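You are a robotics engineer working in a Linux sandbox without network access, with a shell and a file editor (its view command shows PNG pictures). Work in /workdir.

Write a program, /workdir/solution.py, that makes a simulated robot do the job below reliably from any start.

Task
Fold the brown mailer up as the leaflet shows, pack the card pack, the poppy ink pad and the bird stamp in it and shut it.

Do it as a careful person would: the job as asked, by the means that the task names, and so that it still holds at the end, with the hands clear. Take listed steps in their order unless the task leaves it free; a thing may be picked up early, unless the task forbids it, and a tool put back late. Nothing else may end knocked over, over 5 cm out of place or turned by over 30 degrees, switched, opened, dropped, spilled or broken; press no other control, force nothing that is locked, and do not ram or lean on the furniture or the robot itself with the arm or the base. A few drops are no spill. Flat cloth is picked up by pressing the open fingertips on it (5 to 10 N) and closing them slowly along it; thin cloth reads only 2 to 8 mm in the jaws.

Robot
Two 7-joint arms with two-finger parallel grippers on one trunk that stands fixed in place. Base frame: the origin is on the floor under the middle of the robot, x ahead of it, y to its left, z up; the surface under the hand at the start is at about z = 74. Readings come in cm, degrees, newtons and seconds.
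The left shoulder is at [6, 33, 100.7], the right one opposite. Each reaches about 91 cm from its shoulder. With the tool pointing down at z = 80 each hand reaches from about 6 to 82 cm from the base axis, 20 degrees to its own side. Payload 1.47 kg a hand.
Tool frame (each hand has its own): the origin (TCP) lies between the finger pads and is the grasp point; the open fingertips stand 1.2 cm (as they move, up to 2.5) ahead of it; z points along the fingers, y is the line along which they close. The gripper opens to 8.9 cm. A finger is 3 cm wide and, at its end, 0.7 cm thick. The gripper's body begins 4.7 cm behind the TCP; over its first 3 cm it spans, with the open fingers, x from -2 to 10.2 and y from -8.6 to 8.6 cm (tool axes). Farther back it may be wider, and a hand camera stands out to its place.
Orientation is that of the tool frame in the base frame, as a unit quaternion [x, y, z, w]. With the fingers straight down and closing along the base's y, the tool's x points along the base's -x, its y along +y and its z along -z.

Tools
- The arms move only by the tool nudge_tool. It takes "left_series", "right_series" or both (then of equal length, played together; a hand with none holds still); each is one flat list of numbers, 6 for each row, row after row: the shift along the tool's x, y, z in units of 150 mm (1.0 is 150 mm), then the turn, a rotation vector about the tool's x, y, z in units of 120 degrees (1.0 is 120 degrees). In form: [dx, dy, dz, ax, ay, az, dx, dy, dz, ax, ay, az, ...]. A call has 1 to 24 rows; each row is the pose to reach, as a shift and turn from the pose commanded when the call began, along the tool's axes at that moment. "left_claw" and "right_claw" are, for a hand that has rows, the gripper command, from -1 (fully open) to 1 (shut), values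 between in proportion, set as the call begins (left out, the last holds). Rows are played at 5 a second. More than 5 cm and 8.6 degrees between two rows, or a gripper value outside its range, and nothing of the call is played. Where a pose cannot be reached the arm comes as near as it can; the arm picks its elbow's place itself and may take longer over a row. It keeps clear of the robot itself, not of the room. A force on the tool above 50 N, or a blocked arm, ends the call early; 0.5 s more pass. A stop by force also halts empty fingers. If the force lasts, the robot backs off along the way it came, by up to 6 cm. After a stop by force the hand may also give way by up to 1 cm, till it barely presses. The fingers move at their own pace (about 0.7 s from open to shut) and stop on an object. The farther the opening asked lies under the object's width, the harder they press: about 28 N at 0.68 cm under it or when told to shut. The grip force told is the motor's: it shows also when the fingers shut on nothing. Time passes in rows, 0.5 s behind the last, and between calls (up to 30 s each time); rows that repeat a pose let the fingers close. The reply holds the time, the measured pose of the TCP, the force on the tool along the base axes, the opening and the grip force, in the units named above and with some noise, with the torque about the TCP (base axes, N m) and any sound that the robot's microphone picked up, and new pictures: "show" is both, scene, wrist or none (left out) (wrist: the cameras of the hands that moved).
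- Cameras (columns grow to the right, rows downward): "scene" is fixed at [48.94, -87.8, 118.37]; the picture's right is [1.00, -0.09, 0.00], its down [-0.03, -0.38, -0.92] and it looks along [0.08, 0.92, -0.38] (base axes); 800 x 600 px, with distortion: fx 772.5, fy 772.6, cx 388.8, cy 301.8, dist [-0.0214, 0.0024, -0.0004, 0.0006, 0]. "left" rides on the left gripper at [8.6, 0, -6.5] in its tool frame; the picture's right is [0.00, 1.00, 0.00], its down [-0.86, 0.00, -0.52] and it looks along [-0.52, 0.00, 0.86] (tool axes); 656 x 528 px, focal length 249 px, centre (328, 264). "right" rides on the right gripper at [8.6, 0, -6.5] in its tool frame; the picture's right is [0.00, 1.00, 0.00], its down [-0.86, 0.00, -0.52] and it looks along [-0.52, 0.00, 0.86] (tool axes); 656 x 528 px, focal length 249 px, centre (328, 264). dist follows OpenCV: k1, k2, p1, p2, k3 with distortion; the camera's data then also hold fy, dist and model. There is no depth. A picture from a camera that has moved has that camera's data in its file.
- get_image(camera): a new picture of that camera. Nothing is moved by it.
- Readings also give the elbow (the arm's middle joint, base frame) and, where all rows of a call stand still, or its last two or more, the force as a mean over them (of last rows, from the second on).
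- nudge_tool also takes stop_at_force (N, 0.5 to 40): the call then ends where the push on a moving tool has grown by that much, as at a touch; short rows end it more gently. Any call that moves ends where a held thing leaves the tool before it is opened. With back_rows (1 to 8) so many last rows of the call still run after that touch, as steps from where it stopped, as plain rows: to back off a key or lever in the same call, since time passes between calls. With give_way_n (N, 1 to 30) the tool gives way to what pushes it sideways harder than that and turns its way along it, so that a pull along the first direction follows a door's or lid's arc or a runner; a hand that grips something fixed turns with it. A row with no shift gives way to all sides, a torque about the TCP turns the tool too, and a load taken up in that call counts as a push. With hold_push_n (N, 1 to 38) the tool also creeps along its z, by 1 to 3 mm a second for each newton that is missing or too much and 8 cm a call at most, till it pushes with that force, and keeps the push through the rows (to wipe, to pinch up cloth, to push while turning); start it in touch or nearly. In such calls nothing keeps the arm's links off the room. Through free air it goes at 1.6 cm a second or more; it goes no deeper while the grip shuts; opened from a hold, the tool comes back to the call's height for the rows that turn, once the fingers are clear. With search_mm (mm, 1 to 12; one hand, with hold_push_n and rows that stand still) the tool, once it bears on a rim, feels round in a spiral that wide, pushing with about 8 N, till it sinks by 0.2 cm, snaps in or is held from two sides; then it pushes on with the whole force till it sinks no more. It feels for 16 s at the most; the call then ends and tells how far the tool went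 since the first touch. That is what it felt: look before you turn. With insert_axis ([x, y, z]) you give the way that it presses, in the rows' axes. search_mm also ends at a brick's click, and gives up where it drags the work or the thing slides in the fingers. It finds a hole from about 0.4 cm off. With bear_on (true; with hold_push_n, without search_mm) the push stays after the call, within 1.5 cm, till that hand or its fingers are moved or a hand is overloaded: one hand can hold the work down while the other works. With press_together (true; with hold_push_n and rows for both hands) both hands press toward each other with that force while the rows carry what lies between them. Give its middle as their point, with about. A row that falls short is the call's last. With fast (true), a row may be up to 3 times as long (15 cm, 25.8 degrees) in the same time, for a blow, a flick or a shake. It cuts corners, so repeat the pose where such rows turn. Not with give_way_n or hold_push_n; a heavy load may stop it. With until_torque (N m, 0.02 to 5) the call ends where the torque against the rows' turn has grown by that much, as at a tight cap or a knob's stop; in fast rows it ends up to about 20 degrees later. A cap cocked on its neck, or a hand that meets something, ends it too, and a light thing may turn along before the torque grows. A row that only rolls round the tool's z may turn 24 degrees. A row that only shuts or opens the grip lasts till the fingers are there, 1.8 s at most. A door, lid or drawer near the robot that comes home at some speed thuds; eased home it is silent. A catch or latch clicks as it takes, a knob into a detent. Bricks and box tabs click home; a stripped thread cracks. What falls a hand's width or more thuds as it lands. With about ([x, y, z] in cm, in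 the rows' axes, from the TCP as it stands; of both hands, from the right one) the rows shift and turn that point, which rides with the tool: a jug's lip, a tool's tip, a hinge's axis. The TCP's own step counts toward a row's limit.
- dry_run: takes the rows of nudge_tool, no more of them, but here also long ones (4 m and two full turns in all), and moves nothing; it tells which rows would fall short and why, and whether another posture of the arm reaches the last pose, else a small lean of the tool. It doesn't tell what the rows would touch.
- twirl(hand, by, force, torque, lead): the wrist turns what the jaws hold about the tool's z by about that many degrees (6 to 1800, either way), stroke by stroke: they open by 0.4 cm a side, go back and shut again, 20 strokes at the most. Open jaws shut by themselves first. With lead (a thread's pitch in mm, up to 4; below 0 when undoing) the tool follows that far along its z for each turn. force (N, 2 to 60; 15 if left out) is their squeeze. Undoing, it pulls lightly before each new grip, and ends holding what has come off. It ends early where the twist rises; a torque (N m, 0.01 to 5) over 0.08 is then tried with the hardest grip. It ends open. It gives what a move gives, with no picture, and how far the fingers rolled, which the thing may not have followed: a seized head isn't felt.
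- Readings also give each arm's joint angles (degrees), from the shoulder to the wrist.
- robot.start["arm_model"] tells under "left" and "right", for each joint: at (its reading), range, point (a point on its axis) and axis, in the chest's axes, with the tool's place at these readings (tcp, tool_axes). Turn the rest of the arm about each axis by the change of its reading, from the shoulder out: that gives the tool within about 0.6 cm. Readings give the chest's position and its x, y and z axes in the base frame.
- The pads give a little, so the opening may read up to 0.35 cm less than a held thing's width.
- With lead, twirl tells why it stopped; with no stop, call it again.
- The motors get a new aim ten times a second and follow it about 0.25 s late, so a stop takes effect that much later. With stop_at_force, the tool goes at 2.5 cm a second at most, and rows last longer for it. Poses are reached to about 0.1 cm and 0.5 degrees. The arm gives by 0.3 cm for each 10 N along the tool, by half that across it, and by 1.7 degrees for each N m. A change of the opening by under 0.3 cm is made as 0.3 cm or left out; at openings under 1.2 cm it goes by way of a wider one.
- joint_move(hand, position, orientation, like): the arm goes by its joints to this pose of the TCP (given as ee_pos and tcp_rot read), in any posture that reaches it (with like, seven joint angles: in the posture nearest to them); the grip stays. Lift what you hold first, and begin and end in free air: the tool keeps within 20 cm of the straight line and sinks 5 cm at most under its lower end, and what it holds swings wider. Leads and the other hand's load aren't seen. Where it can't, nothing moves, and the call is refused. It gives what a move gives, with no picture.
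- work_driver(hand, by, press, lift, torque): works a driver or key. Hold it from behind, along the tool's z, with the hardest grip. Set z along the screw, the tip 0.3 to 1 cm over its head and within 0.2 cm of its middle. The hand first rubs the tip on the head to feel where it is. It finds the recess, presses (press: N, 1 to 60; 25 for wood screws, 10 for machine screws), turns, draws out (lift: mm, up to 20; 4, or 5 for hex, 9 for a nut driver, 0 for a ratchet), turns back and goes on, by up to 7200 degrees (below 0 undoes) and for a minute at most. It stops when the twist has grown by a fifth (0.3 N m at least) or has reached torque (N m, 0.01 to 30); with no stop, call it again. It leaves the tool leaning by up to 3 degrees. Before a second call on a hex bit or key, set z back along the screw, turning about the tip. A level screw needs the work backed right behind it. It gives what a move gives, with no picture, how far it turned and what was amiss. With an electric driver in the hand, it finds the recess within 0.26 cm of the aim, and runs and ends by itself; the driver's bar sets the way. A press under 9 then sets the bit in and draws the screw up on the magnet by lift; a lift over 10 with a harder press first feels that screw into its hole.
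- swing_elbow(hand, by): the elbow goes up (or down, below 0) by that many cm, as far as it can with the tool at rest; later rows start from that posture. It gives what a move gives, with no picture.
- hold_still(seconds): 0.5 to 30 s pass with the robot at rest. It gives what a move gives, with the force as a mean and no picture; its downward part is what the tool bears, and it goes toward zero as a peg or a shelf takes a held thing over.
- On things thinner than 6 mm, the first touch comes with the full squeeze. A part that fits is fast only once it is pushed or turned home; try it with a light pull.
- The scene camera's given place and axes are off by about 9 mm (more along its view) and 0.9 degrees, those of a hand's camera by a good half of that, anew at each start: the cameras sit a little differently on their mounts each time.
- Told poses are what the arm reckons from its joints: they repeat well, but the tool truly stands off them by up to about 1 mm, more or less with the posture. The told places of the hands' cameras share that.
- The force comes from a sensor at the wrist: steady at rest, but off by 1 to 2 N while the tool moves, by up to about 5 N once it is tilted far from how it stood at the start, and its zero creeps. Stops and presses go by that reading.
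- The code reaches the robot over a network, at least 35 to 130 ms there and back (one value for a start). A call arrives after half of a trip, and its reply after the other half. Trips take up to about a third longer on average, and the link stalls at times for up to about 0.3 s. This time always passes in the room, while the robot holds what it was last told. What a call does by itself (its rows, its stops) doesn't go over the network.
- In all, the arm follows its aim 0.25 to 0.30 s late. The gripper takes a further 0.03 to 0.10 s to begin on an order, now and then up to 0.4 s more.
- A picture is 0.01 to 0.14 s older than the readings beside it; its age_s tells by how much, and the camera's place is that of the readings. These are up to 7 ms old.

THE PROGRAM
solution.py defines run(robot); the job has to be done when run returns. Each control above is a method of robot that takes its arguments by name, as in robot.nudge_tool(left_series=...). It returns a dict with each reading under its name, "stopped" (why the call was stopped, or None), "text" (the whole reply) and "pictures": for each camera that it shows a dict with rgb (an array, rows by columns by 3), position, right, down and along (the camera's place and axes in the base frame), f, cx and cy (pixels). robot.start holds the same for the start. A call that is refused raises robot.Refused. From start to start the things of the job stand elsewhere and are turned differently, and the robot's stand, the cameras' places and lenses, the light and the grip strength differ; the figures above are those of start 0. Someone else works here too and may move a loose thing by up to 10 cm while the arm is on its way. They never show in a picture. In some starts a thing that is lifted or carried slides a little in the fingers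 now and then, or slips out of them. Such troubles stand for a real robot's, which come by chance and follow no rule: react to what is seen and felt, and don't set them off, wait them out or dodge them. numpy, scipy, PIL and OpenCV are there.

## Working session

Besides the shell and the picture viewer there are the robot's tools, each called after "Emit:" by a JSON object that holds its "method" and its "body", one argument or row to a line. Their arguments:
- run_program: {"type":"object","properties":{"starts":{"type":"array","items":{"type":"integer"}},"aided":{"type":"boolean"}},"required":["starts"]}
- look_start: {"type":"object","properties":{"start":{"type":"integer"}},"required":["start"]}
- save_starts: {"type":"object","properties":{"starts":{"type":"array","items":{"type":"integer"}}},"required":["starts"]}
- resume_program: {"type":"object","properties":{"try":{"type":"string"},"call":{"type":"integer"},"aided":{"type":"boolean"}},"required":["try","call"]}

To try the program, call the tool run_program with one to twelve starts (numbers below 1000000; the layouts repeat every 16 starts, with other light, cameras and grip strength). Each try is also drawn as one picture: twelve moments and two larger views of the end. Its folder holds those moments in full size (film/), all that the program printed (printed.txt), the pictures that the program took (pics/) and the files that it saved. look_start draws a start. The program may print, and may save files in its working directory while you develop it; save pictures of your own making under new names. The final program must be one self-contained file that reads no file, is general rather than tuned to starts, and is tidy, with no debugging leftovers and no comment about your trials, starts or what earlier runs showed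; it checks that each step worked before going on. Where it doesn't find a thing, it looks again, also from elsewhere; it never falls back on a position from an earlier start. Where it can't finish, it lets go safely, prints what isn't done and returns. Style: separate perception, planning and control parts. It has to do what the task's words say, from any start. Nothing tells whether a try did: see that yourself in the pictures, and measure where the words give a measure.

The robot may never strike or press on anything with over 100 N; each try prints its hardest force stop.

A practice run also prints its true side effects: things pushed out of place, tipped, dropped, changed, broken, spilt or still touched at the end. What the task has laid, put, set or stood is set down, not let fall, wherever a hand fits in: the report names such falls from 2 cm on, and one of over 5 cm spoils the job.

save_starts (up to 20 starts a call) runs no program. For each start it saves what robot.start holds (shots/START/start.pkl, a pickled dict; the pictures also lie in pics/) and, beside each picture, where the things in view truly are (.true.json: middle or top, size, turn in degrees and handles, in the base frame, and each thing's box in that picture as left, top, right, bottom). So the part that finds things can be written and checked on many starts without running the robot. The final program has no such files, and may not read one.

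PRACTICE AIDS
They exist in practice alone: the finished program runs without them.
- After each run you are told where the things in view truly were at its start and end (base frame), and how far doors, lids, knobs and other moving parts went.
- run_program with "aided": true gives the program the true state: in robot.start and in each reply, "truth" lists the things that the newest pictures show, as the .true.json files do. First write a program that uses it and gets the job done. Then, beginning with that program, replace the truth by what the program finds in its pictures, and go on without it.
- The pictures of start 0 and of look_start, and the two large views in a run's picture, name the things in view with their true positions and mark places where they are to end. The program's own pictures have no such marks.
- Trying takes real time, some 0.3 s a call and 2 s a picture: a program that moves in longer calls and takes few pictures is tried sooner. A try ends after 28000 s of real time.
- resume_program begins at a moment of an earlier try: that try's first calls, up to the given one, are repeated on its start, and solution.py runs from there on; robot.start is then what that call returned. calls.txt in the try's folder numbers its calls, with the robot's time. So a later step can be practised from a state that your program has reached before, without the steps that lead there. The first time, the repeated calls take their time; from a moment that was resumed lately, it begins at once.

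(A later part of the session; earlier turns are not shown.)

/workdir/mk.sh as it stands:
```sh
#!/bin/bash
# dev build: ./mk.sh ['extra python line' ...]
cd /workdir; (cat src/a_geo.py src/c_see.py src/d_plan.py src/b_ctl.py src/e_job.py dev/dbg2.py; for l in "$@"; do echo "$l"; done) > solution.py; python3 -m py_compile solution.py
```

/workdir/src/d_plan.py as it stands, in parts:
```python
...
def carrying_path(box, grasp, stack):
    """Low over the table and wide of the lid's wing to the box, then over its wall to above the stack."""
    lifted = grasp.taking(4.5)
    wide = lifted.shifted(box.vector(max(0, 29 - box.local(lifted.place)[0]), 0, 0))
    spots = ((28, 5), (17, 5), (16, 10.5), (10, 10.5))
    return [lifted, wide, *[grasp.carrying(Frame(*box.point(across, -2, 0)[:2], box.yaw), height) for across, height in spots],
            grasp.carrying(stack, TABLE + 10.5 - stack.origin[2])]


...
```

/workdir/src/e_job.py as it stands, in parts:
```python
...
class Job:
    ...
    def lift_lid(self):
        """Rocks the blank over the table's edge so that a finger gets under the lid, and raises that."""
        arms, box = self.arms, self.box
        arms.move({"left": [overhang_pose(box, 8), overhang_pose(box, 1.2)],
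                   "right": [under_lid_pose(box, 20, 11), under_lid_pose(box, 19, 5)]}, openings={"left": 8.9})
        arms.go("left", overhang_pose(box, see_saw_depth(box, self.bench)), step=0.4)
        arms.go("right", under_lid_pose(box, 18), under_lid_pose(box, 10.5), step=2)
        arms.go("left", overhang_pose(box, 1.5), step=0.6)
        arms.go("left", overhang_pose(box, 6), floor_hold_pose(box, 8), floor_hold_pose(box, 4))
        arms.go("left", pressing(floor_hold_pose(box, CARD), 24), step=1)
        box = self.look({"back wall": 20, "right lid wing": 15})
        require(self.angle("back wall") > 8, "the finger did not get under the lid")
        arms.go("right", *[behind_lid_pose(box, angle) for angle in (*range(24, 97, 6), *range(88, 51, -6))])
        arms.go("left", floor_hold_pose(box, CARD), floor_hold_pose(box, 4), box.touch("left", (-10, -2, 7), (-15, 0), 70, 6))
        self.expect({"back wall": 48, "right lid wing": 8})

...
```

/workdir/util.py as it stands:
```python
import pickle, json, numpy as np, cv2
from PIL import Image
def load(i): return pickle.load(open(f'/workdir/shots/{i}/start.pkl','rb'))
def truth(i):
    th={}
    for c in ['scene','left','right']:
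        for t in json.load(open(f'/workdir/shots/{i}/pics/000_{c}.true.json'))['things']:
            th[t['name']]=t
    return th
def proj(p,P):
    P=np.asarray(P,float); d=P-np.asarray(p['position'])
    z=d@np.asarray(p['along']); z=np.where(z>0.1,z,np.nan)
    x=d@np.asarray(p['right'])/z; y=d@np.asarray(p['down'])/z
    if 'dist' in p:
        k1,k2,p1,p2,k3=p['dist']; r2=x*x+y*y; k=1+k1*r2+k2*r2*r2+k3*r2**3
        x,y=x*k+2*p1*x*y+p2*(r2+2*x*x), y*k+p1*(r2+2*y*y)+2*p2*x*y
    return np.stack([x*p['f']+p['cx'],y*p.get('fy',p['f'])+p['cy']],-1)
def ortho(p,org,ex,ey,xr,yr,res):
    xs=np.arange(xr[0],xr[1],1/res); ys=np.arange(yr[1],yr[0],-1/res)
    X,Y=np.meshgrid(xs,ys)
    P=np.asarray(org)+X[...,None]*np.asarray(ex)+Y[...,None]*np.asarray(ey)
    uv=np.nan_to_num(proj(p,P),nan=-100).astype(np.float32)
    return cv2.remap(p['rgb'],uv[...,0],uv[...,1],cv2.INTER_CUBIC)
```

```bash
cd /workdir && sed -i 's/max(0, 29 - box.local/max(0, 31 - box.local/' src/d_plan.py && ./mk.sh && nproc && for s in $(seq 0 15); do e=44.2; case $s in 0|7|9|13|15) e=39.25;; esac; echo "$s $e"; done | xargs -P 8 -L 1 sh -c 'OMP_NUM_THREADS=1 python3 dev/mock2.py $0 $1 q 2>&1 | cut -c1-210 | sed "s/right lid wing/rw/g; s/^/[$0] /"'
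```

```text
2
[3] 3 t 431 {'8': (2.9, 'right outer wall', 'fing2', '[17 -2 7]'), '9': (2.9, 'right wall top', 'fing', '[13 -2 13]'), '10': (2.9, 'right wall top', 'fing', '[13 -2 13]')}
[1] 1 t 430 {'8': (2.9, 'right outer wall', 'fing2', '[17 -2 7]'), '9': (2.9, 'right wall top', 'fing', '[13 -2 13]'), '10': (2.9, 'right wall top', 'fing', '[13 -2 13]')}
[5] 5 t 433 {'8': (2.9, 'right outer wall', 'fing2', '[17 -2 7]'), '9': (2.9, 'right wall top', 'fing', '[13 -2 13]'), '10': (2.9, 'right wall top', 'fing', '[13 -2 13]')}
[2] 2 t 431 {'8': (2.9, 'right outer wall', 'fing2', '[17 -2 7]'), '9': (2.9, 'right wall top', 'fing', '[13 -2 13]'), '10': (2.1, 'rw', 'cam', '[26 15 12]')}
[4] 4 t 433 {'8': (2.9, 'right outer wall', 'fing2', '[17 -2 7]'), '9': (2.9, 'right wall top', 'fing', '[13 -2 13]'), '10': (2.9, 'right wall top', 'fing', '[13 -2 13]')}
[7] 7 t 434 {'8': (2.7, 'rw', 'cam', '[30 3 7]'), '9': (2.9, 'right wall top', 'fing', '[13 -2 13]'), '10': (2.9, 'right wall top', 'fing', '[13 -2 13]')}
[6] 6 t 434 {'8': (2.9, 'right outer wall', 'fing2', '[17 -2 7]'), '9': (2.9, 'right wall top', 'fing', '[13 -2 13]'), '10': (2.9, 'right wall top', 'fing', '[13 -2 13]')}
[0] 0 t 437 {'8': (2.9, 'right outer wall', 'fing2', '[17 -2 7]'), '9': (2.9, 'right wall top', 'fing', '[13 -2 13]'), '10': (2.9, 'right wall top', 'fing', '[13 -2 13]')}
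[8] 8 t 436 {'8': (2.9, 'right outer wall', 'fing2', '[17 -2 7]'), '9': (2.9, 'right wall top', 'fing', '[13 -2 13]'), '10': (2.9, 'right wall top', 'fing', '[13 -2 13]')}
[9] 9 t 433 {'8': (2.9, 'right outer wall', 'fing2', '[17 -2 7]'), '9': (2.9, 'right wall top', 'fing', '[13 -2 13]'), '10': (2.3, 'right inner wall', 'fing', '[13 -3 13]')}
[11] 11 t 434 {'8': (2.9, 'right outer wall', 'fing2', '[17 -2 7]'), '9': (2.9, 'right wall top', 'fing', '[13 -2 13]'), '10': (2.5, 'rw', 'cam', '[30 4 7]')}
[10] 10 t 434 {'8': (2.9, 'right outer wall', 'fing2', '[17 -2 7]'), '9': (2.9, 'right wall top', 'fing', '[13 -2 13]'), '10': (2.9, 'right wall top', 'fing', '[13 -2 13]')}
[12] 12 t 434 {'8': (2.5, 'right wall top', 'fing', '[13 -3 13]'), '9': (2.9, 'right wall top', 'fing', '[13 -2 13]'), '10': (2.9, 'right wall top', 'fing', '[13 -2 13]')}
[14] 14 t 431 {'8': (2.9, 'right outer wall', 'fing2', '[17 -2 7]'), '9': (2.9, 'right wall top', 'fing', '[13 -2 13]'), '10': (2.9, 'right wall top', 'fing', '[13 -2 13]')}
[13] 13 t 438 {'8': (2.4, 'rw', 'cam', '[29 9 8]'), '9': (2.9, 'right wall top', 'fing', '[13 -2 13]'), '10': (2.6, 'rw', 'cam', '[30 8 7]')}
[15] 15 t 430 {'8': (2.9, 'right outer wall', 'fing2', '[17 -2 7]'), '9': (2.9, 'right wall top', 'fing', '[13 -2 13]'), '10': (2.9, 'right wall top', 'fing', '[13 -2 13]')}
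```

```bash
cd /workdir && ls && wc -l src/*.py dev/dbg2.py && cat mk.sh
```

```text
__pycache__
dev
lg.sh
mk.sh
pics
rs.py
runs
sh.sh
shots
solution.py
src
start0
util.py
v
  200 src/a_geo.py
  138 src/b_ctl.py
  373 src/c_see.py
  331 src/d_plan.py
  508 src/e_job.py
  108 dev/dbg2.py
 1658 total
#!/bin/bash
# dev build: ./mk.sh ['extra python line' ...]
cd /workdir; (cat src/a_geo.py src/c_see.py src/d_plan.py src/b_ctl.py src/e_job.py dev/dbg2.py; for l in "$@"; do echo "$l"; done) > solution.py; python3 -m py_compile solution.py
```

```bash
cd /workdir && cat src/a_geo.py src/b_ctl.py
```

```text
from contextlib import suppress
from functools import partial
from itertools import product

import cv2
import numpy as np
from scipy.spatial.transform import Rotation


# ======================================================================
# Geometry
# ======================================================================

HANDS = ("left", "right")
SIDE = {"left": -1, "right": 1}
OTHER = {"left": "right", "right": "left"}
TABLE = 74.0
UP = np.array([0.0, 0.0, 1.0])
TOOL_DOWN = np.diag([-1.0, 1.0, -1.0])


def sin(degrees):
    return np.sin(np.radians(degrees))


def cos(degrees):
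    return np.cos(np.radians(degrees))


def unit(vector):
    vector = np.asarray(vector, float)
    return vector / np.linalg.norm(vector)


def turn_about(axis, degrees):
    return Rotation.from_rotvec(unit(axis) * np.radians(degrees)).as_matrix()


def angle_between(first, second):
    return np.degrees(Rotation.from_matrix(first.T @ second).magnitude())


def tip_ahead(opening):
    """How far the fingertips stand ahead of the TCP at this opening."""
    return 5.5 * np.sqrt(1 - ((opening / 2 - 0.9) / 5.5) ** 2) - 2.99


class Pose:
    """Place and axes of a tool in the base frame."""

    def __init__(self, place, axes):
        self.place = np.asarray(place, float)
        self.axes = axes

    def shifted(self, shift):
        return Pose(self.place + np.asarray(shift, float), self.axes)

    def raised(self, height):
        return self.shifted(UP * height)

    def backed(self, distance):
        return self.shifted(-distance * self.axes[:, 2])

    def turned(self, pivot, axis, degrees):
        turn = turn_about(axis, degrees)
        return Pose(pivot + turn @ (self.place - pivot), turn @ self.axes)

    def pushing(self, force):
        """The aim that makes the yielding arm push with this force from here."""
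        force = np.asarray(force, float)
        along = (force @ self.axes[:, 2]) * self.axes[:, 2]
        return self.shifted(0.045 * along + 0.09 * (force - along))

    def tip(self, opening=0.0):
        return self.place + tip_ahead(opening) * self.axes[:, 2]


class Frame:
    """Axes on the table top. For the mailer: origin under the middle of its
    floor, X to the right, Y toward the lid."""

    def __init__(self, x, y, yaw, z=TABLE):
        self.origin = np.array([x, y, z], float)
        self.yaw = yaw
        self.axes = turn_about(UP, yaw)

    def point(self, *local):
        return self.origin + self.vector(*local)

    def vector(self, *local):
        return self.axes @ np.array(local, float)

    def local(self, point):
        return (np.asarray(point) - self.origin) @ self.axes

    def hand(self, hand, tip, lean=(0, 0), spin=0, opening=0.0):
        """The pose that puts the middle of the fingertips at a local point.

        lean: degrees by which the wrist leans toward local X and Y.
        spin: 0 has the hand's camera toward -Y, 90 toward the other arm.
        """
        tilt = Rotation.from_rotvec(np.radians([-lean[1], lean[0], 0])).as_matrix()
        axes = self.axes @ tilt @ turn_about(UP, 90 - SIDE[hand] * spin) @ TOOL_DOWN
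        return Pose(self.point(*tip) - tip_ahead(opening) * axes[:, 2], axes)

    def touch(self, hand, spot, lean=(0, 0), spin=0, opening=0.0):
        """Like hand, but the height is that of the fingers' lowest corner."""
        pose = self.hand(hand, spot, lean, spin, opening)
        return pose.raised(1.5 * abs(pose.axes[2, 0]) + (opening / 2 + 0.7) * abs(pose.axes[2, 1]))


# ======================================================================
# The mailer
# ======================================================================

CARD = 0.3
HALF_LENGTH = 9.83
HALF_DEPTH = 6.15
EAR_HINGE = 9.49
WING_HINGE = 8.62
WALL = 7.25
LID_HINGE = 13.48
TUCK_HINGE = 25.38
TRAY_FLOOR = 0.4
GOODS = {"card pack": (8.5, 5.5, 1.6), "poppy ink pad": (7.0, 4.6, 1.6), "bird stamp": (5.0, 4.2, 1.8)}


def mirrored(half):
    return half + [(-x, y) for x, y in reversed(half)]


def tab(y):
    return [(24.83, y - 1.1), (25.05, y - 0.95), (25.05, y + 0.95), (24.83, y + 1.1)]


def panel_table():
    """name: (parent, point on the hinge, hinge axis, outline in the flat blank)."""
    panels = {
        "floor": (None, None, None, mirrored([(HALF_LENGTH, -HALF_DEPTH), (HALF_LENGTH, HALF_DEPTH)])),
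        "front wall": ("floor", (0, -HALF_DEPTH), (-1, 0), mirrored(
            [(0.4, -12.35), (0.85, -12.7), (1.05, -13.35), (EAR_HINGE, -13.35), (EAR_HINGE, -HALF_DEPTH)])),
        "back wall": ("floor", (0, HALF_DEPTH), (1, 0), mirrored([(EAR_HINGE, HALF_DEPTH), (EAR_HINGE, LID_HINGE)])),
        "lid": ("back wall", (0, LID_HINGE), (1, 0), mirrored([(WING_HINGE, LID_HINGE), (WING_HINGE, TUCK_HINGE)])),
        "tuck flap": ("lid", (0, TUCK_HINGE), (1, 0), mirrored(
            [(8.26, TUCK_HINGE), (8.26, 30.2), (7.95, 31.15), (7.25, 31.85), (6.3, 32.14)])),
    }
    ear = [(EAR_HINGE, 6.45), (14.8, 6.45), (15.18, 6.9), (15.18, 11.65), (12.7, 13.0), (EAR_HINGE, 13.22)]
    right = {
        "front ear": ("front wall", EAR_HINGE, [(x, -y) for x, y in reversed(ear)]),
        "back ear": ("back wall", EAR_HINGE, ear),
        "lid wing": ("lid", WING_HINGE, [(WING_HINGE, 13.7), (9.6, 13.8), (10.8, 14.2), (12, 15), (13.3, 16.3),
                                         (14.4, 17.8), (15.1, 19), (15.1, 22.5), (WING_HINGE, 24.85)]),
        "outer wall": ("floor", HALF_LENGTH, [(HALF_LENGTH, -6.25), (17.14, -6.25), (17.14, 6.25), (HALF_LENGTH, 6.25)]),
        "wall top": ("outer wall", 17.14, [(17.14, -5.9), (17.82, -5.9), (17.82, 5.9), (17.14, 5.9)]),
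        "inner wall": ("wall top", 17.82, [(17.82, -5.9), (24.83, -5.5), *tab(-3.15), *tab(3.15), (24.83, 5.5),
                                           (17.82, 5.9)]),
    }
    for hand, side in SIDE.items():
        for name, (parent, hinge, outline) in right.items():
            parent = f"{hand} {parent}" if parent in right else parent
            panels[f"{hand} {name}"] = (parent, (side * hinge, 0), (0, -side),
                                        [(side * x, y) for x, y in outline[::side]])
    return panels


PANELS = panel_table()


def fold(angles):
    """name: (turn, shift) that takes a point of the flat blank to its folded place."""
    placed = {}
    for name, (parent, hinge, axis, _) in PANELS.items():
        if parent is None:
            placed[name] = (np.eye(3), np.zeros(3))
            continue
        turn = turn_about((*axis, 0), angles.get(name, 0.0))
        pivot = np.array([*hinge, CARD / 2])
        outer, shift = placed[parent]
        placed[name] = (outer @ turn, outer @ (pivot - turn @ pivot) + shift)
    return placed


class Mailer:
    """Where the mailer stands and how far each of its creases is folded."""

    def __init__(self, frame, angles=None):
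        self.frame = frame
        self.angles = dict.fromkeys(PANELS, 0.0) | (angles or {})

    def moved(self, x=0.0, y=0.0, yaw=0.0):
        old = self.frame
        return Mailer(Frame(old.origin[0] + x, old.origin[1] + y, old.yaw + yaw), self.angles)

    def folded(self, angles):
        return Mailer(self.frame, self.angles | angles)

    def placed(self):
        """Turns and shifts that take each panel of the flat blank into the base frame."""
        turns, shifts = zip(*fold(self.angles).values())
        return self.frame.axes @ np.array(turns), np.array(shifts) @ self.frame.axes.T + self.frame.origin


# ======================================================================
# Control
# ======================================================================

class Trouble(Exception):
    """A step did not go as planned."""


def lean_and_heading(hand, axes):
    """Splits a tool's orientation into a lean from upright and a heading that
    runs on without a jump over the wrist's range."""
    across = np.cross(-UP, axes[:, 2])
    size = np.linalg.norm(across)
    lean = across / size * np.arctan2(size, -axes[2, 2]) if size > 1e-9 else np.zeros(3)
    level = Rotation.from_rotvec(-lean).as_matrix() @ axes @ TOOL_DOWN.T
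    heading = -SIDE[hand] * np.degrees(np.arctan2(level[1, 0], level[0, 0]))
    return lean, -SIDE[hand] * ((heading + 50) % 360 - 50)


def rows_through(hand, start, poses, step, swing=8.0):
    """Rows from start through the poses, no longer than step cm and swing degrees."""
    rows = []
    for goal in poses:
        lean0, heading0 = lean_and_heading(hand, start.axes)
        lean1, heading1 = lean_and_heading(hand, goal.axes)
        turn = np.hypot(np.degrees(np.linalg.norm(lean1 - lean0)), heading1 - heading0)
        count = max(1, int(np.ceil(max(np.linalg.norm(goal.place - start.place) / step, turn / swing))))
        while True:
            leg = [Pose(start.place + (goal.place - start.place) * share,
                        Rotation.from_rotvec(lean0 + (lean1 - lean0) * share).as_matrix()
                        @ turn_about(UP, heading0 + (heading1 - heading0) * share) @ TOOL_DOWN)
                   for share in np.linspace(0, 1, count + 1)]
            if max(angle_between(a.axes, b.axes) for a, b in zip(leg, leg[1:])) <= swing + 0.3:
                break
            count += 1
        rows += leg[1:]
        start = goal
    return rows


class Arms:
    """Moves the two hands through poses given in the base frame."""

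    def __init__(self, robot):
        self.robot = robot
        self.reply = robot.start
        self.aim = {hand: self.pose(hand) for hand in HANDS}
        self.clicks = 0

    def pose(self, hand):
        return Pose(self.reply[f"{hand}_ee_pos"], Rotation.from_quat(self.reply[f"{hand}_tcp_rot"]).as_matrix())

    def force(self, hand):
        return np.array(self.reply[f"{hand}_ft_force"], float)

    def opening(self, hand):
        return self.reply[f"{hand}_width"]

    def squeezes(self, hand):
        return self.opening(hand) > 0.15 and self.reply[f"{hand}_grasp_force"] > 5

    def picture(self, camera):
        return self.call("get_image", camera=camera)["pictures"][camera]

    def call(self, name, **arguments):
        try:
            reply = getattr(self.robot, name)(**arguments)
        except self.robot.Refused as refusal:
            raise Trouble(f"the robot refused {name}: {refusal}") from refusal
        self.reply = {**self.reply, **reply}
        self.clicks += sum(line.count("click") for line in reply["text"].splitlines() if line.startswith("heard"))
        return reply

    def wait(self, seconds):
        self.call("hold_still", seconds=seconds)

    def move(self, paths, step=4.5, openings=None, **options):
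        """Takes each hand in paths through its poses. True if a force stop that
        was asked for ended the move; any other early end raises Trouble."""
        rows = {hand: rows_through(hand, self.aim[hand], poses, step) for hand, poses in paths.items()}
        for hand, opening in (openings or {}).items():
            options[f"{hand}_claw"] = float(np.clip(1 - 2 * opening / 8.9, -1, 1))
        while any(rows.values()):
            count = min(24, max(len(left_over) for left_over in rows.values()))
            batch = {hand: (left_over + [(left_over or [self.aim[hand]])[-1]] * count)[:count]
                     for hand, left_over in rows.items()}
            series = {f"{hand}_series": self.series(hand, poses) for hand, poses in batch.items()}
            reply = self.call("nudge_tool", **series, **options)
            short = [f"{key}: {reply[key]}" for key in reply if key.endswith("the arm can")]
            stopped = reply["stopped"] or ""
            if not stopped and not short:
                self.aim.update({hand: poses[-1] for hand, poses in batch.items()})
                rows = {hand: left_over[count:] for hand, left_over in rows.items()}
                continue
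            wanted, self.aim = self.aim, {hand: self.pose(hand) for hand in HANDS}
            if "as much as was asked" in stopped:
                return True
            if "held thing" not in stopped:
                raise Trouble(stopped or short[0])
            done = int(stopped.split("row ")[1].split()[0])
            wanted.update({hand: poses[done - 1] for hand, poses in batch.items()})
            rows = {hand: rows_through(hand, self.aim[hand], [wanted[hand]], step) + rows.get(hand, [])[done:]
                    for hand in HANDS}
        return False

    def series(self, hand, poses):
        start = self.aim[hand]
        numbers = []
        for pose in poses:
            numbers += list(start.axes.T @ (pose.place - start.place) / 15)
            numbers += list(np.degrees(Rotation.from_matrix(start.axes.T @ pose.axes).as_rotvec()) / 120)
        return [float(number) for number in numbers]

    def go(self, hand, *poses, opening=None, **options):
        return self.move({hand: poses}, openings=None if opening is None else {hand: opening}, **options)

    def grip(self, hand, opening, rows=3):
        self.go(hand, *[self.aim[hand]] * rows, opening=opening)
        return self.opening(hand)

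    def push_down(self, hand, depth, most):
        """Pushes the hand down until it has truly sunk by depth or bears the most newtons."""
        start = self.pose(hand).place[2]
        for _ in range(8):
            missing = depth - (start - self.pose(hand).place[2])
            if missing < 0.04 or self.force(hand)[2] > most:
                break
            self.go(hand, self.aim[hand].raised(-min(missing, 0.4)))
        self.go(hand, self.aim[hand].raised(self.pose(hand).place[2] - self.aim[hand].place[2] - 0.15))

    def take_posture(self, hand, joints, pose=None):
        """Brings the arm near this posture, with the tool at the pose or where it is."""
        pose = pose or self.aim[hand]
        self.call("joint_move", hand=hand, position=[float(v) for v in pose.place], like=[float(v) for v in joints],
                  orientation=[float(v) for v in Rotation.from_matrix(pose.axes).as_quat()])
        self.aim[hand] = self.pose(hand)
```

```bash
cd /workdir && cat src/c_see.py
```

```text
# ======================================================================
# Perception
# ======================================================================

NAMES = list(PANELS)
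MAP_ORIGIN = np.array([-26.0, -15.0])
MAP_SCALE = 20


def panel_map():
    """The number of the panel at each spot of the flat blank, -1 beside it."""
    numbers = np.full((50 * MAP_SCALE, 52 * MAP_SCALE), -1, np.int16)
    for number, (*_, outline) in enumerate(PANELS.values()):
        cv2.fillPoly(numbers, [np.round((np.array(outline) - MAP_ORIGIN) * MAP_SCALE).astype(np.int32)], number)
    return numbers


def panel_rims(spacing=0.6):
    """Spots along the panels' rims in the flat blank: panel number, place, direction, way outward."""
    rims = []
    for number, (*_, outline) in enumerate(PANELS.values()):
        corners = np.column_stack([outline, np.full(len(outline), CARD / 2)])
        for first, second in zip(corners, np.roll(corners, -1, axis=0)):
            along = unit(second - first)
            count = int(np.linalg.norm(second - first) / spacing)
            rims += [(number, first + (second - first) * (k + 0.5) / count, along, np.cross(along, UP))
                     for k in range(count)]
    return [np.array(column) for column in zip(*rims)]


def hangs_on(name, hinge):
    return name is not None and (name == hinge or hangs_on(PANELS[name][0], hinge))


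PANEL_MAP = panel_map()
RIM_PANEL, RIM_PLACE, RIM_ALONG, RIM_OUTWARD = panel_rims()
MOVES_WITH = {hinge: np.array([hangs_on(name, hinge) for name in NAMES]) for hinge in NAMES}


def hand_outline(opening, own):
    """Corner lists, in the tool frame, of convex pieces that cover a hand."""
    def slab(x_from, x_to, y_from, y_to, z):
        return [(x, y, z) for x in (x_from, x_to) for y in (y_from, y_to)]

    tip, pad = tip_ahead(opening), opening / 2
    pieces = [slab(-2, 2.4, -5.3, 5.3, -4.5) + slab(-4.7, 4, -5.3, 5.3, -10)]
    for side in (-1, 1):
        root = slab(-1.5, 1.5, side * pad, side * (pad + 1.6), tip - 3.4)
        pieces.append(root + slab(-1.5, 1.5, side * pad, side * (pad + 0.8), tip))
        pieces.append(root + slab(-1.5, 1.5, side * pad / 2, side * (pad + 4.2), tip - 6.5))
    if not own:
        pieces.append(slab(-4.7, 4.7, -5.3, 5.3, -10) + slab(-5, 5, -5, 5, -32))
        pieces.append(slab(7, 10.5, -1.8, 1.8, -5.5) + slab(3, 11.5, -1.8, 1.8, -13))
    return [np.array(piece) for piece in pieces]


class View:
    """A hand camera's picture. mount is the camera's shift and turn from its
    told place; hands maps each hand to its pose and opening."""

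    def __init__(self, hand, picture, mount, hands):
        self.hand, self.mount = hand, mount
        self.told = Pose(picture["position"], np.column_stack([picture[key] for key in ("right", "down", "along")]))
        self.focal, self.centre = picture["f"], np.array([picture["cx"], picture["cy"]])
        self.colour = np.log(cv2.GaussianBlur(picture["rgb"].astype(np.float32), (0, 0), 0.7) + 4)
        self.warmth = self.colour[..., 0] - self.colour[..., 2]
        self.brown = np.clip((self.warmth - 0.15) / 0.5, 0, 1)
        self.light = self.colour[..., :2].mean(axis=2)
        self.update()
        hidden = np.zeros(self.light.shape, np.uint8)
        for name, (pose, opening) in hands.items():
            for piece in hand_outline(opening, own=name == hand):
                pixels, depth = self.project(piece @ pose.axes.T + pose.place)
                if depth.max() > 0:
                    cv2.fillConvexPoly(hidden, cv2.convexHull(pixels.astype(np.int32)), 1)
        self.clear = 1 - cv2.dilate(hidden, np.ones((13, 13), np.uint8)).astype(np.float32)

    def update(self):
        self.place = self.told.place + self.told.axes @ self.mount[:3]
        self.axes = self.told.axes @ Rotation.from_rotvec(np.radians(self.mount[3:])).as_matrix()

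    def project(self, points):
        local = (points - self.place) @ self.axes
        return self.centre + self.focal * local[..., :2] / np.maximum(local[..., 2:], 0.5), local[..., 2]

    def rays(self, pixels):
        """Directions through the pixels, one unit long along the camera's axis."""
        return np.concatenate([(pixels - self.centre) / self.focal, np.ones_like(pixels[..., :1])], -1) @ self.axes.T

    @staticmethod
    def read(image, pixels):
        spots = pixels.astype(np.float32).reshape(len(pixels), -1, 2)
        return cv2.remap(image, spots, None, cv2.INTER_LINEAR).reshape(pixels.shape[:-1] + image.shape[2:])


def first_hits(view, pixels, turns, shifts):
    """How deep the mailer lies behind each pixel; infinite beside it."""
    starts = np.einsum("pi,pij->pj", view.place - shifts, turns)[:, None]
    rays = view.rays(pixels) @ turns
    depth = (CARD / 2 - starts[..., 2]) / np.where(np.abs(rays[..., 2]) > 1e-6, rays[..., 2], 1e-6)
    spots = (starts[..., :2] + depth[..., None] * rays[..., :2] - MAP_ORIGIN) * MAP_SCALE
    spots = np.clip(spots + 0.5, 0, np.array(PANEL_MAP.shape[::-1]) - 1).astype(int)
    hit = (PANEL_MAP[spots[..., 1], spots[..., 0]] == np.arange(len(turns))[:, None]) & (depth > 0)
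    return np.where(hit, depth, np.inf).min(axis=0)


class Rims:
    """The rims of the mailer that a view should show, against the room (outer)
    or against card that lies farther off."""

    def __init__(self, view, mailer):
        turns, shifts = mailer.placed()
        own = turns[RIM_PANEL]
        points, along, outward = (np.einsum("nij,nj->ni", own, column) for column in (RIM_PLACE, RIM_ALONG, RIM_OUTWARD))
        points += shifts[RIM_PANEL]
        across = np.cross(along, points - view.place)
        across *= np.sign((across * outward).sum(1))[:, None] / np.linalg.norm(across, axis=1)[:, None]
        pixels, depth = view.project(points)
        normals = (across @ view.axes)[:, :2]
        stretch = np.linalg.norm(normals, axis=1)
        normals /= stretch[:, None]
        front = first_hits(view, pixels, turns, shifts)
        behind = np.min([first_hits(view, view.project(points + gap * across)[0], turns, shifts)
                         for gap in (0.3, 0.6)], axis=0)
        faces = own[:, :, 2]
        points += faces * np.sign((faces * across).sum(1))[:, None] * CARD / 2
        pixels = view.project(points)[0]
        sight = np.abs((along * (points - view.place)).sum(1)) / np.linalg.norm(points - view.place, axis=1)
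        keep = (depth > 3) & (front > depth - 0.4) & (behind > depth + 1.5) & (sight < 0.97)
        keep &= view.read(view.clear, pixels) > 0.99
        self.view = view
        self.panels, self.points, self.across = RIM_PANEL[keep], points[keep], across[keep]
        self.pixels, self.normals, self.outer = pixels[keep], normals[keep], np.isinf(behind[keep])
        self.scale = view.focal / (depth * stretch)[keep]

    def steps(self, reach):
        """How much the picture looks like each rim at whole pixels' distances from it."""
        offsets = np.arange(-reach - 2, reach + 3)
        line = self.pixels[:, None] + offsets[None, :, None] * self.normals[:, None]
        sideways = (self.normals[:, ::-1] * (1.5, -1.5))[:, None]
        brown, light = (sum(self.view.read(image, line + k * sideways) for k in (-1, 0, 1)) / 3
                        for image in (self.view.brown, self.view.light))
        brown, light = ((row[:, :-4] + row[:, 1:-3] - row[:, 3:-1] - row[:, 4:]) / 2 for row in (brown, light))
        clear = self.view.read(self.view.clear, line[:, 2:-2]) > 0.99
        return np.where(self.outer[:, None], brown, np.abs(light) * 2) * clear

    def match(self, reach):
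        """How many pixels farther out each rim is seen, and how surely (0 to 1)."""
        steps = self.steps(reach + 1)
        middle = steps[:, 1:-1]
        offsets = np.arange(-reach, reach + 1)
        peaks = np.where((middle >= steps[:, :-2]) & (middle >= steps[:, 2:]), np.minimum(middle, 0.6), 0)
        best = (peaks * (1 - 0.6 * (offsets / reach) ** 2)).argmax(axis=1)
        before, top, after = (steps[np.arange(len(best)), best + k] for k in range(3))
        finer = np.clip((after - before) / np.maximum(4 * top - 2 * before - 2 * after, 1e-6), -0.5, 0.5)
        sure = np.clip((peaks[np.arange(len(best)), best] - 0.1) / 0.4, 0, 1)
        return offsets[best] + finer, sure

    def slopes(self, mailer, hinges):
        """Pixels that each rim moves outward per cm or degree of the mailer's x, y
        and yaw, of the hinges, and of the camera's mount."""
        def turning(axis, pivot):
            return np.radians((np.cross(axis, self.points - pivot) * self.across).sum(1))

        turns, shifts = mailer.placed()
        columns = [self.across[:, 0], self.across[:, 1], turning(UP, mailer.frame.origin)]
        for name in hinges:
            number, (_, hinge, axis, _) = NAMES.index(name), PANELS[name]
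            pivot = turns[number] @ (*hinge, CARD / 2) + shifts[number]
            columns.append(turning(turns[number] @ (*axis, 0), pivot) * MOVES_WITH[name][self.panels])
        columns += [-self.across @ axis for axis in self.view.axes.T]
        columns += [-turning(axis, self.view.place) for axis in self.view.axes.T]
        return np.column_stack(columns) * self.scale[:, None]


def search_place(views, mailer, reach, swing):
    """The mailer, moved and turned to where its outline best parts brown from the rest."""
    for step, turn_step in ((2.0, 6.0), (0.7, 2.0)):
        shifts = np.mgrid[-reach:reach + 0.1:step, -reach:reach + 0.1:step, 0:1].reshape(3, -1).T
        yaws = np.arange(-swing, swing + 0.1, turn_step)
        scores = np.zeros((len(yaws), len(shifts)))
        for view in views:
            rims = Rims(view, mailer)
            points, across = rims.points[rims.outer][::3], rims.across[rims.outer][::3]
            pairs = np.array([points - step * across, points + step * across]) - mailer.frame.origin
            for number, yaw in enumerate(yaws if len(points) else []):
                pixels, _ = view.project(pairs @ turn_about(UP, yaw).T + mailer.frame.origin + shifts[:, None, None])
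                brown, clear = view.read(view.brown, pixels), view.read(view.clear, pixels)
                scores[number] += ((brown[:, 0] - brown[:, 1]) * clear.prod(axis=1)).sum(axis=1)
        best_yaw, best_shift = np.unravel_index(scores.argmax(), scores.shape)
        mailer = mailer.moved(*shifts[best_shift, :2], yaws[best_yaw])
        reach, swing = 1.4 * step, turn_step
    return mailer


def fit_mailer(views, mailer, doubts, reaches=(14, 10, 7, 5, 4, 3, 3), calibrate=False):
    """Fits the mailer's place, the hinges in doubts (name: degrees of doubt) and, if
    asked, the cameras' mounts to the rims in the views."""
    hinges = list(doubts)
    size = 3 + len(hinges)
    prior = np.array([2, 2, 6, *doubts.values()] + ([0.5] * 3 + [0.6] * 3) * 2, float) ** -2
    gone = np.zeros(size + 12)
    free = size + 12 * calibrate
    for reach in reaches:
        normal, pull = np.diag(prior), -prior * gone
        for view in views:
            rims = Rims(view, mailer)
            if not len(rims.points):
                continue
            offsets, sure = rims.match(reach)
            weights = 0.25 * sure * np.where(rims.outer, 1, 0.5) / (1 + (offsets / (0.4 * reach)) ** 2)
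            slopes = rims.slopes(mailer, hinges)
            used = np.r_[:size, size + 6 * HANDS.index(view.hand) + np.arange(6)]
            normal[np.ix_(used, used)] += slopes.T @ (slopes * weights[:, None])
            pull[used] += slopes.T @ (weights * offsets)
        change = np.zeros_like(gone)
        change[:free] = np.linalg.solve(normal[:free, :free], pull[:free])
        gone += change
        mailer = mailer.moved(*change[:3]).folded({name: mailer.angles[name] + more
                                                   for name, more in zip(hinges, change[3:])})
        for hand, mount in {view.hand: view.mount for view in views}.items():
            mount += change[size + 6 * HANDS.index(hand):][:6]
        for view in views:
            view.update()
    return mailer


def agreement(views, mailer):
    """The share of the mailer's outline that the views show where it should be."""
    found = []
    for view in views:
        rims = Rims(view, mailer)
        if len(rims.points):
            found += list(rims.steps(3).max(axis=1)[rims.outer] > 0.3)
    return sum(found) / max(len(found), 40)


def search_angle(views, mailer, hinge, doubt):
    """The mailer with this hinge at the angle whose rims the views show best."""
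    def score(angle):
        total = -0.5 * ((angle - mailer.angles[hinge]) / doubt) ** 2
        for view in views:
            rims = Rims(view, mailer.folded({hinge: angle}))
            if len(rims.points):
                total += (np.clip(rims.steps(3).max(axis=1), 0, 0.5) - 0.25)[MOVES_WITH[hinge][rims.panels]].sum()
        return total

    angles = mailer.angles[hinge] + np.arange(-2.5, 2.51, 0.2) * doubt
    return mailer.folded({hinge: max(angles, key=score)})


def track_mailer(views, mailer, doubts):
    """The mailer as the views show it, starting from a guess, or None. doubts
    holds, in degrees, how little is known of the hinges that were just worked."""
    all_doubts = dict.fromkeys(NAMES[1:], 2.0) | doubts
    found = []
    for moved in (False, True):
        guess = search_place(views, mailer, 12, 24) if moved else mailer
        for hinge, doubt in doubts.items():
            guess = search_angle(views, guess, hinge, doubt)
        guess = fit_mailer(views, guess, all_doubts)
        found.append((agreement(views, guess), moved, guess))
        if found[-1][0] > 0.8:
            break
    share, _, best = max(found)
    return best if share > 0.6 else None


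def refind_mailer(views, mailer, hinges):
    """Like track_mailer, for a mailer that may have been pushed and whose hinges may stand at any angle."""
    found = []
    for moved in (False, True):
        guess = search_place(views, mailer, 16, 48) if moved else mailer
        for hinge in hinges:
            guess = search_angle(views, guess.folded({hinge: 55}), hinge, 24)
        guess = track_mailer(views, guess, dict.fromkeys(hinges, 6))
        found += [(agreement(views, guess), moved, guess)] if guess else []
    return max(found)[2] if found else None


def find_table_edge(views, mailer):
    """Axes on the table's front edge: the straight step in colour nearest to the mailer's middle."""
    middle = mailer.frame.origin
    ahead, aside = np.arange(-32, 4, 0.1), np.arange(-36, 36.1, 1.5)
    found = []
    for yaw in np.arange(-100, -79.9, 0.5):
        frame = Frame(middle[0], middle[1], yaw)
        points = middle + aside[:, None, None] * frame.axes[:, 0] + ahead[:, None] * frame.axes[:, 1]
        steps, counts = 0, 0
        for view in views:
            pixels, _ = view.project(points)
            colour = view.read(view.colour, pixels)
            bare = (view.read(view.clear, pixels) > 0.99) & (view.read(view.brown, pixels) < 0.4)
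            valid = bare[:, :-12] & bare[:, 12:]
            steps += (np.minimum(np.abs(colour[:, 4:-8] - colour[:, 8:-4]).max(axis=2), 0.5) * valid).sum(axis=0)
            counts += valid.sum(axis=0)
        found.append(steps / (counts + 20))
    found = np.array(found)
    best = found.max(axis=0)
    if best.max() < 0.15:
        return None
    last = np.flatnonzero(best > 0.7 * best.max())[-1]
    place = last - best[last::-1][:10].argmax()
    yaw = -100 + 0.5 * found[:, place].argmax()
    return Frame(*Frame(middle[0], middle[1], yaw).point(0, ahead[place + 6], 0)[:2], yaw)


def ramp(values, low, high):
    return np.clip((values - low) / (high - low), 0, 1)


def colour_maps(view, name):
    """Where the picture has the colour that gives this thing away, and where any of its colours."""
    red, green, blue = np.moveaxis(view.colour, -1, 0)
    lit = ramp(view.colour.max(axis=2), 3.0, 3.4)
    if name == "card pack":
        telling = ramp(blue - red, 0.2, 0.5) * lit
        plain = ramp(view.warmth, 0.55, 0.4)
        usual = np.median(view.light[view.clear > 0])
        return telling, np.maximum(telling, plain * ramp(view.light - usual, 0.15, 0.4))
    if name == "poppy ink pad":
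        telling = ramp(red - green, 0.6, 0.9) * lit
    else:
        telling = ramp(green - blue - 2 * (red - green), 0.02, 0.16) * ramp(view.warmth, 0.4, 0.6) * lit
    return telling, telling


def block_scores(view, colours, size, places, yaws, margin):
    """How well blocks with their feet at these places part the colours from the rest."""
    length, width, height = size
    shares = np.linspace(-0.85, 0.85, 7)
    rim = np.array([(s * length / 2, k * width / 2, 0) for s in (-1, 1) for k in shares]
                   + [(k * length / 2, s * width / 2, 0) for s in (-1, 1) for k in shares])
    outward = np.repeat([(-1, 0, 0), (1, 0, 0), (0, -1, 0), (0, 1, 0)], len(shares), axis=0)
    scores = []
    for yaw in yaws:
        turn = turn_about(UP, yaw).T
        points, ways = places[:, None] + rim @ turn, outward @ turn
        points[..., 2] += height * (((view.place - points) * ways).sum(axis=2) < 0)
        pixels, _ = view.project(points[:, None] + np.array([-margin, margin])[:, None, None] * ways)
        inner, outer = np.moveaxis(view.read(colours, pixels), 1, 0)
        clear = view.read(view.clear, pixels).prod(axis=1)
        scores.append(((inner - outer) * clear + 0.3 * (1 - clear)).mean(axis=1))
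    return np.array(scores)


def find_thing(view, name, level):
    """The axes of one of the goods that lies with its foot at this level, or None."""
    size = GOODS[name]
    telling, colours = colour_maps(view, name)
    blobs = cv2.morphologyEx((telling * view.clear > 0.5).astype(np.uint8), cv2.MORPH_CLOSE, np.ones((7, 7), np.uint8))
    _, _, stats, middles = cv2.connectedComponentsWithStats(blobs)
    best_score, best = 0.6, None
    for area, ray in zip(stats[1:, cv2.CC_STAT_AREA], view.rays(middles[1:])):
        depth = (level + size[2] - view.place[2]) / min(ray[2], -1e-6)
        if depth > 70 or not 2 < area * (depth / view.focal) ** 2 < 150:
            continue
        place, yaw = np.append((view.place + depth * ray)[:2], level), 90.0
        for reach, step, swing, turn_step, margin in ((5, 0.5, 90, 10, 0.45), (0.6, 0.15, 10, 2.5, 0.25)):
            places = place + np.mgrid[-reach:reach + 0.01:step, -reach:reach + 0.01:step, 0:1].reshape(3, -1).T
            yaws = yaw + np.arange(-swing, swing + 0.1, turn_step)
            scores = block_scores(view, colours, size, places, yaws, margin)
            weights = np.maximum(scores - scores.max() + 0.03, 0) if step < 0.5 else 1.0 * (scores == scores.max())
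            if step < 0.5:
                place, yaw = np.average(places, 0, weights.sum(axis=0)), np.average(yaws, 0, weights.sum(axis=1))
            else:
                row, column = np.unravel_index(scores.argmax(), scores.shape)
                place, yaw = places[column], yaws[row]
        if scores.max() > best_score:
            best_score, best = scores.max(), Frame(place[0], place[1], yaw, level)
    return best
```

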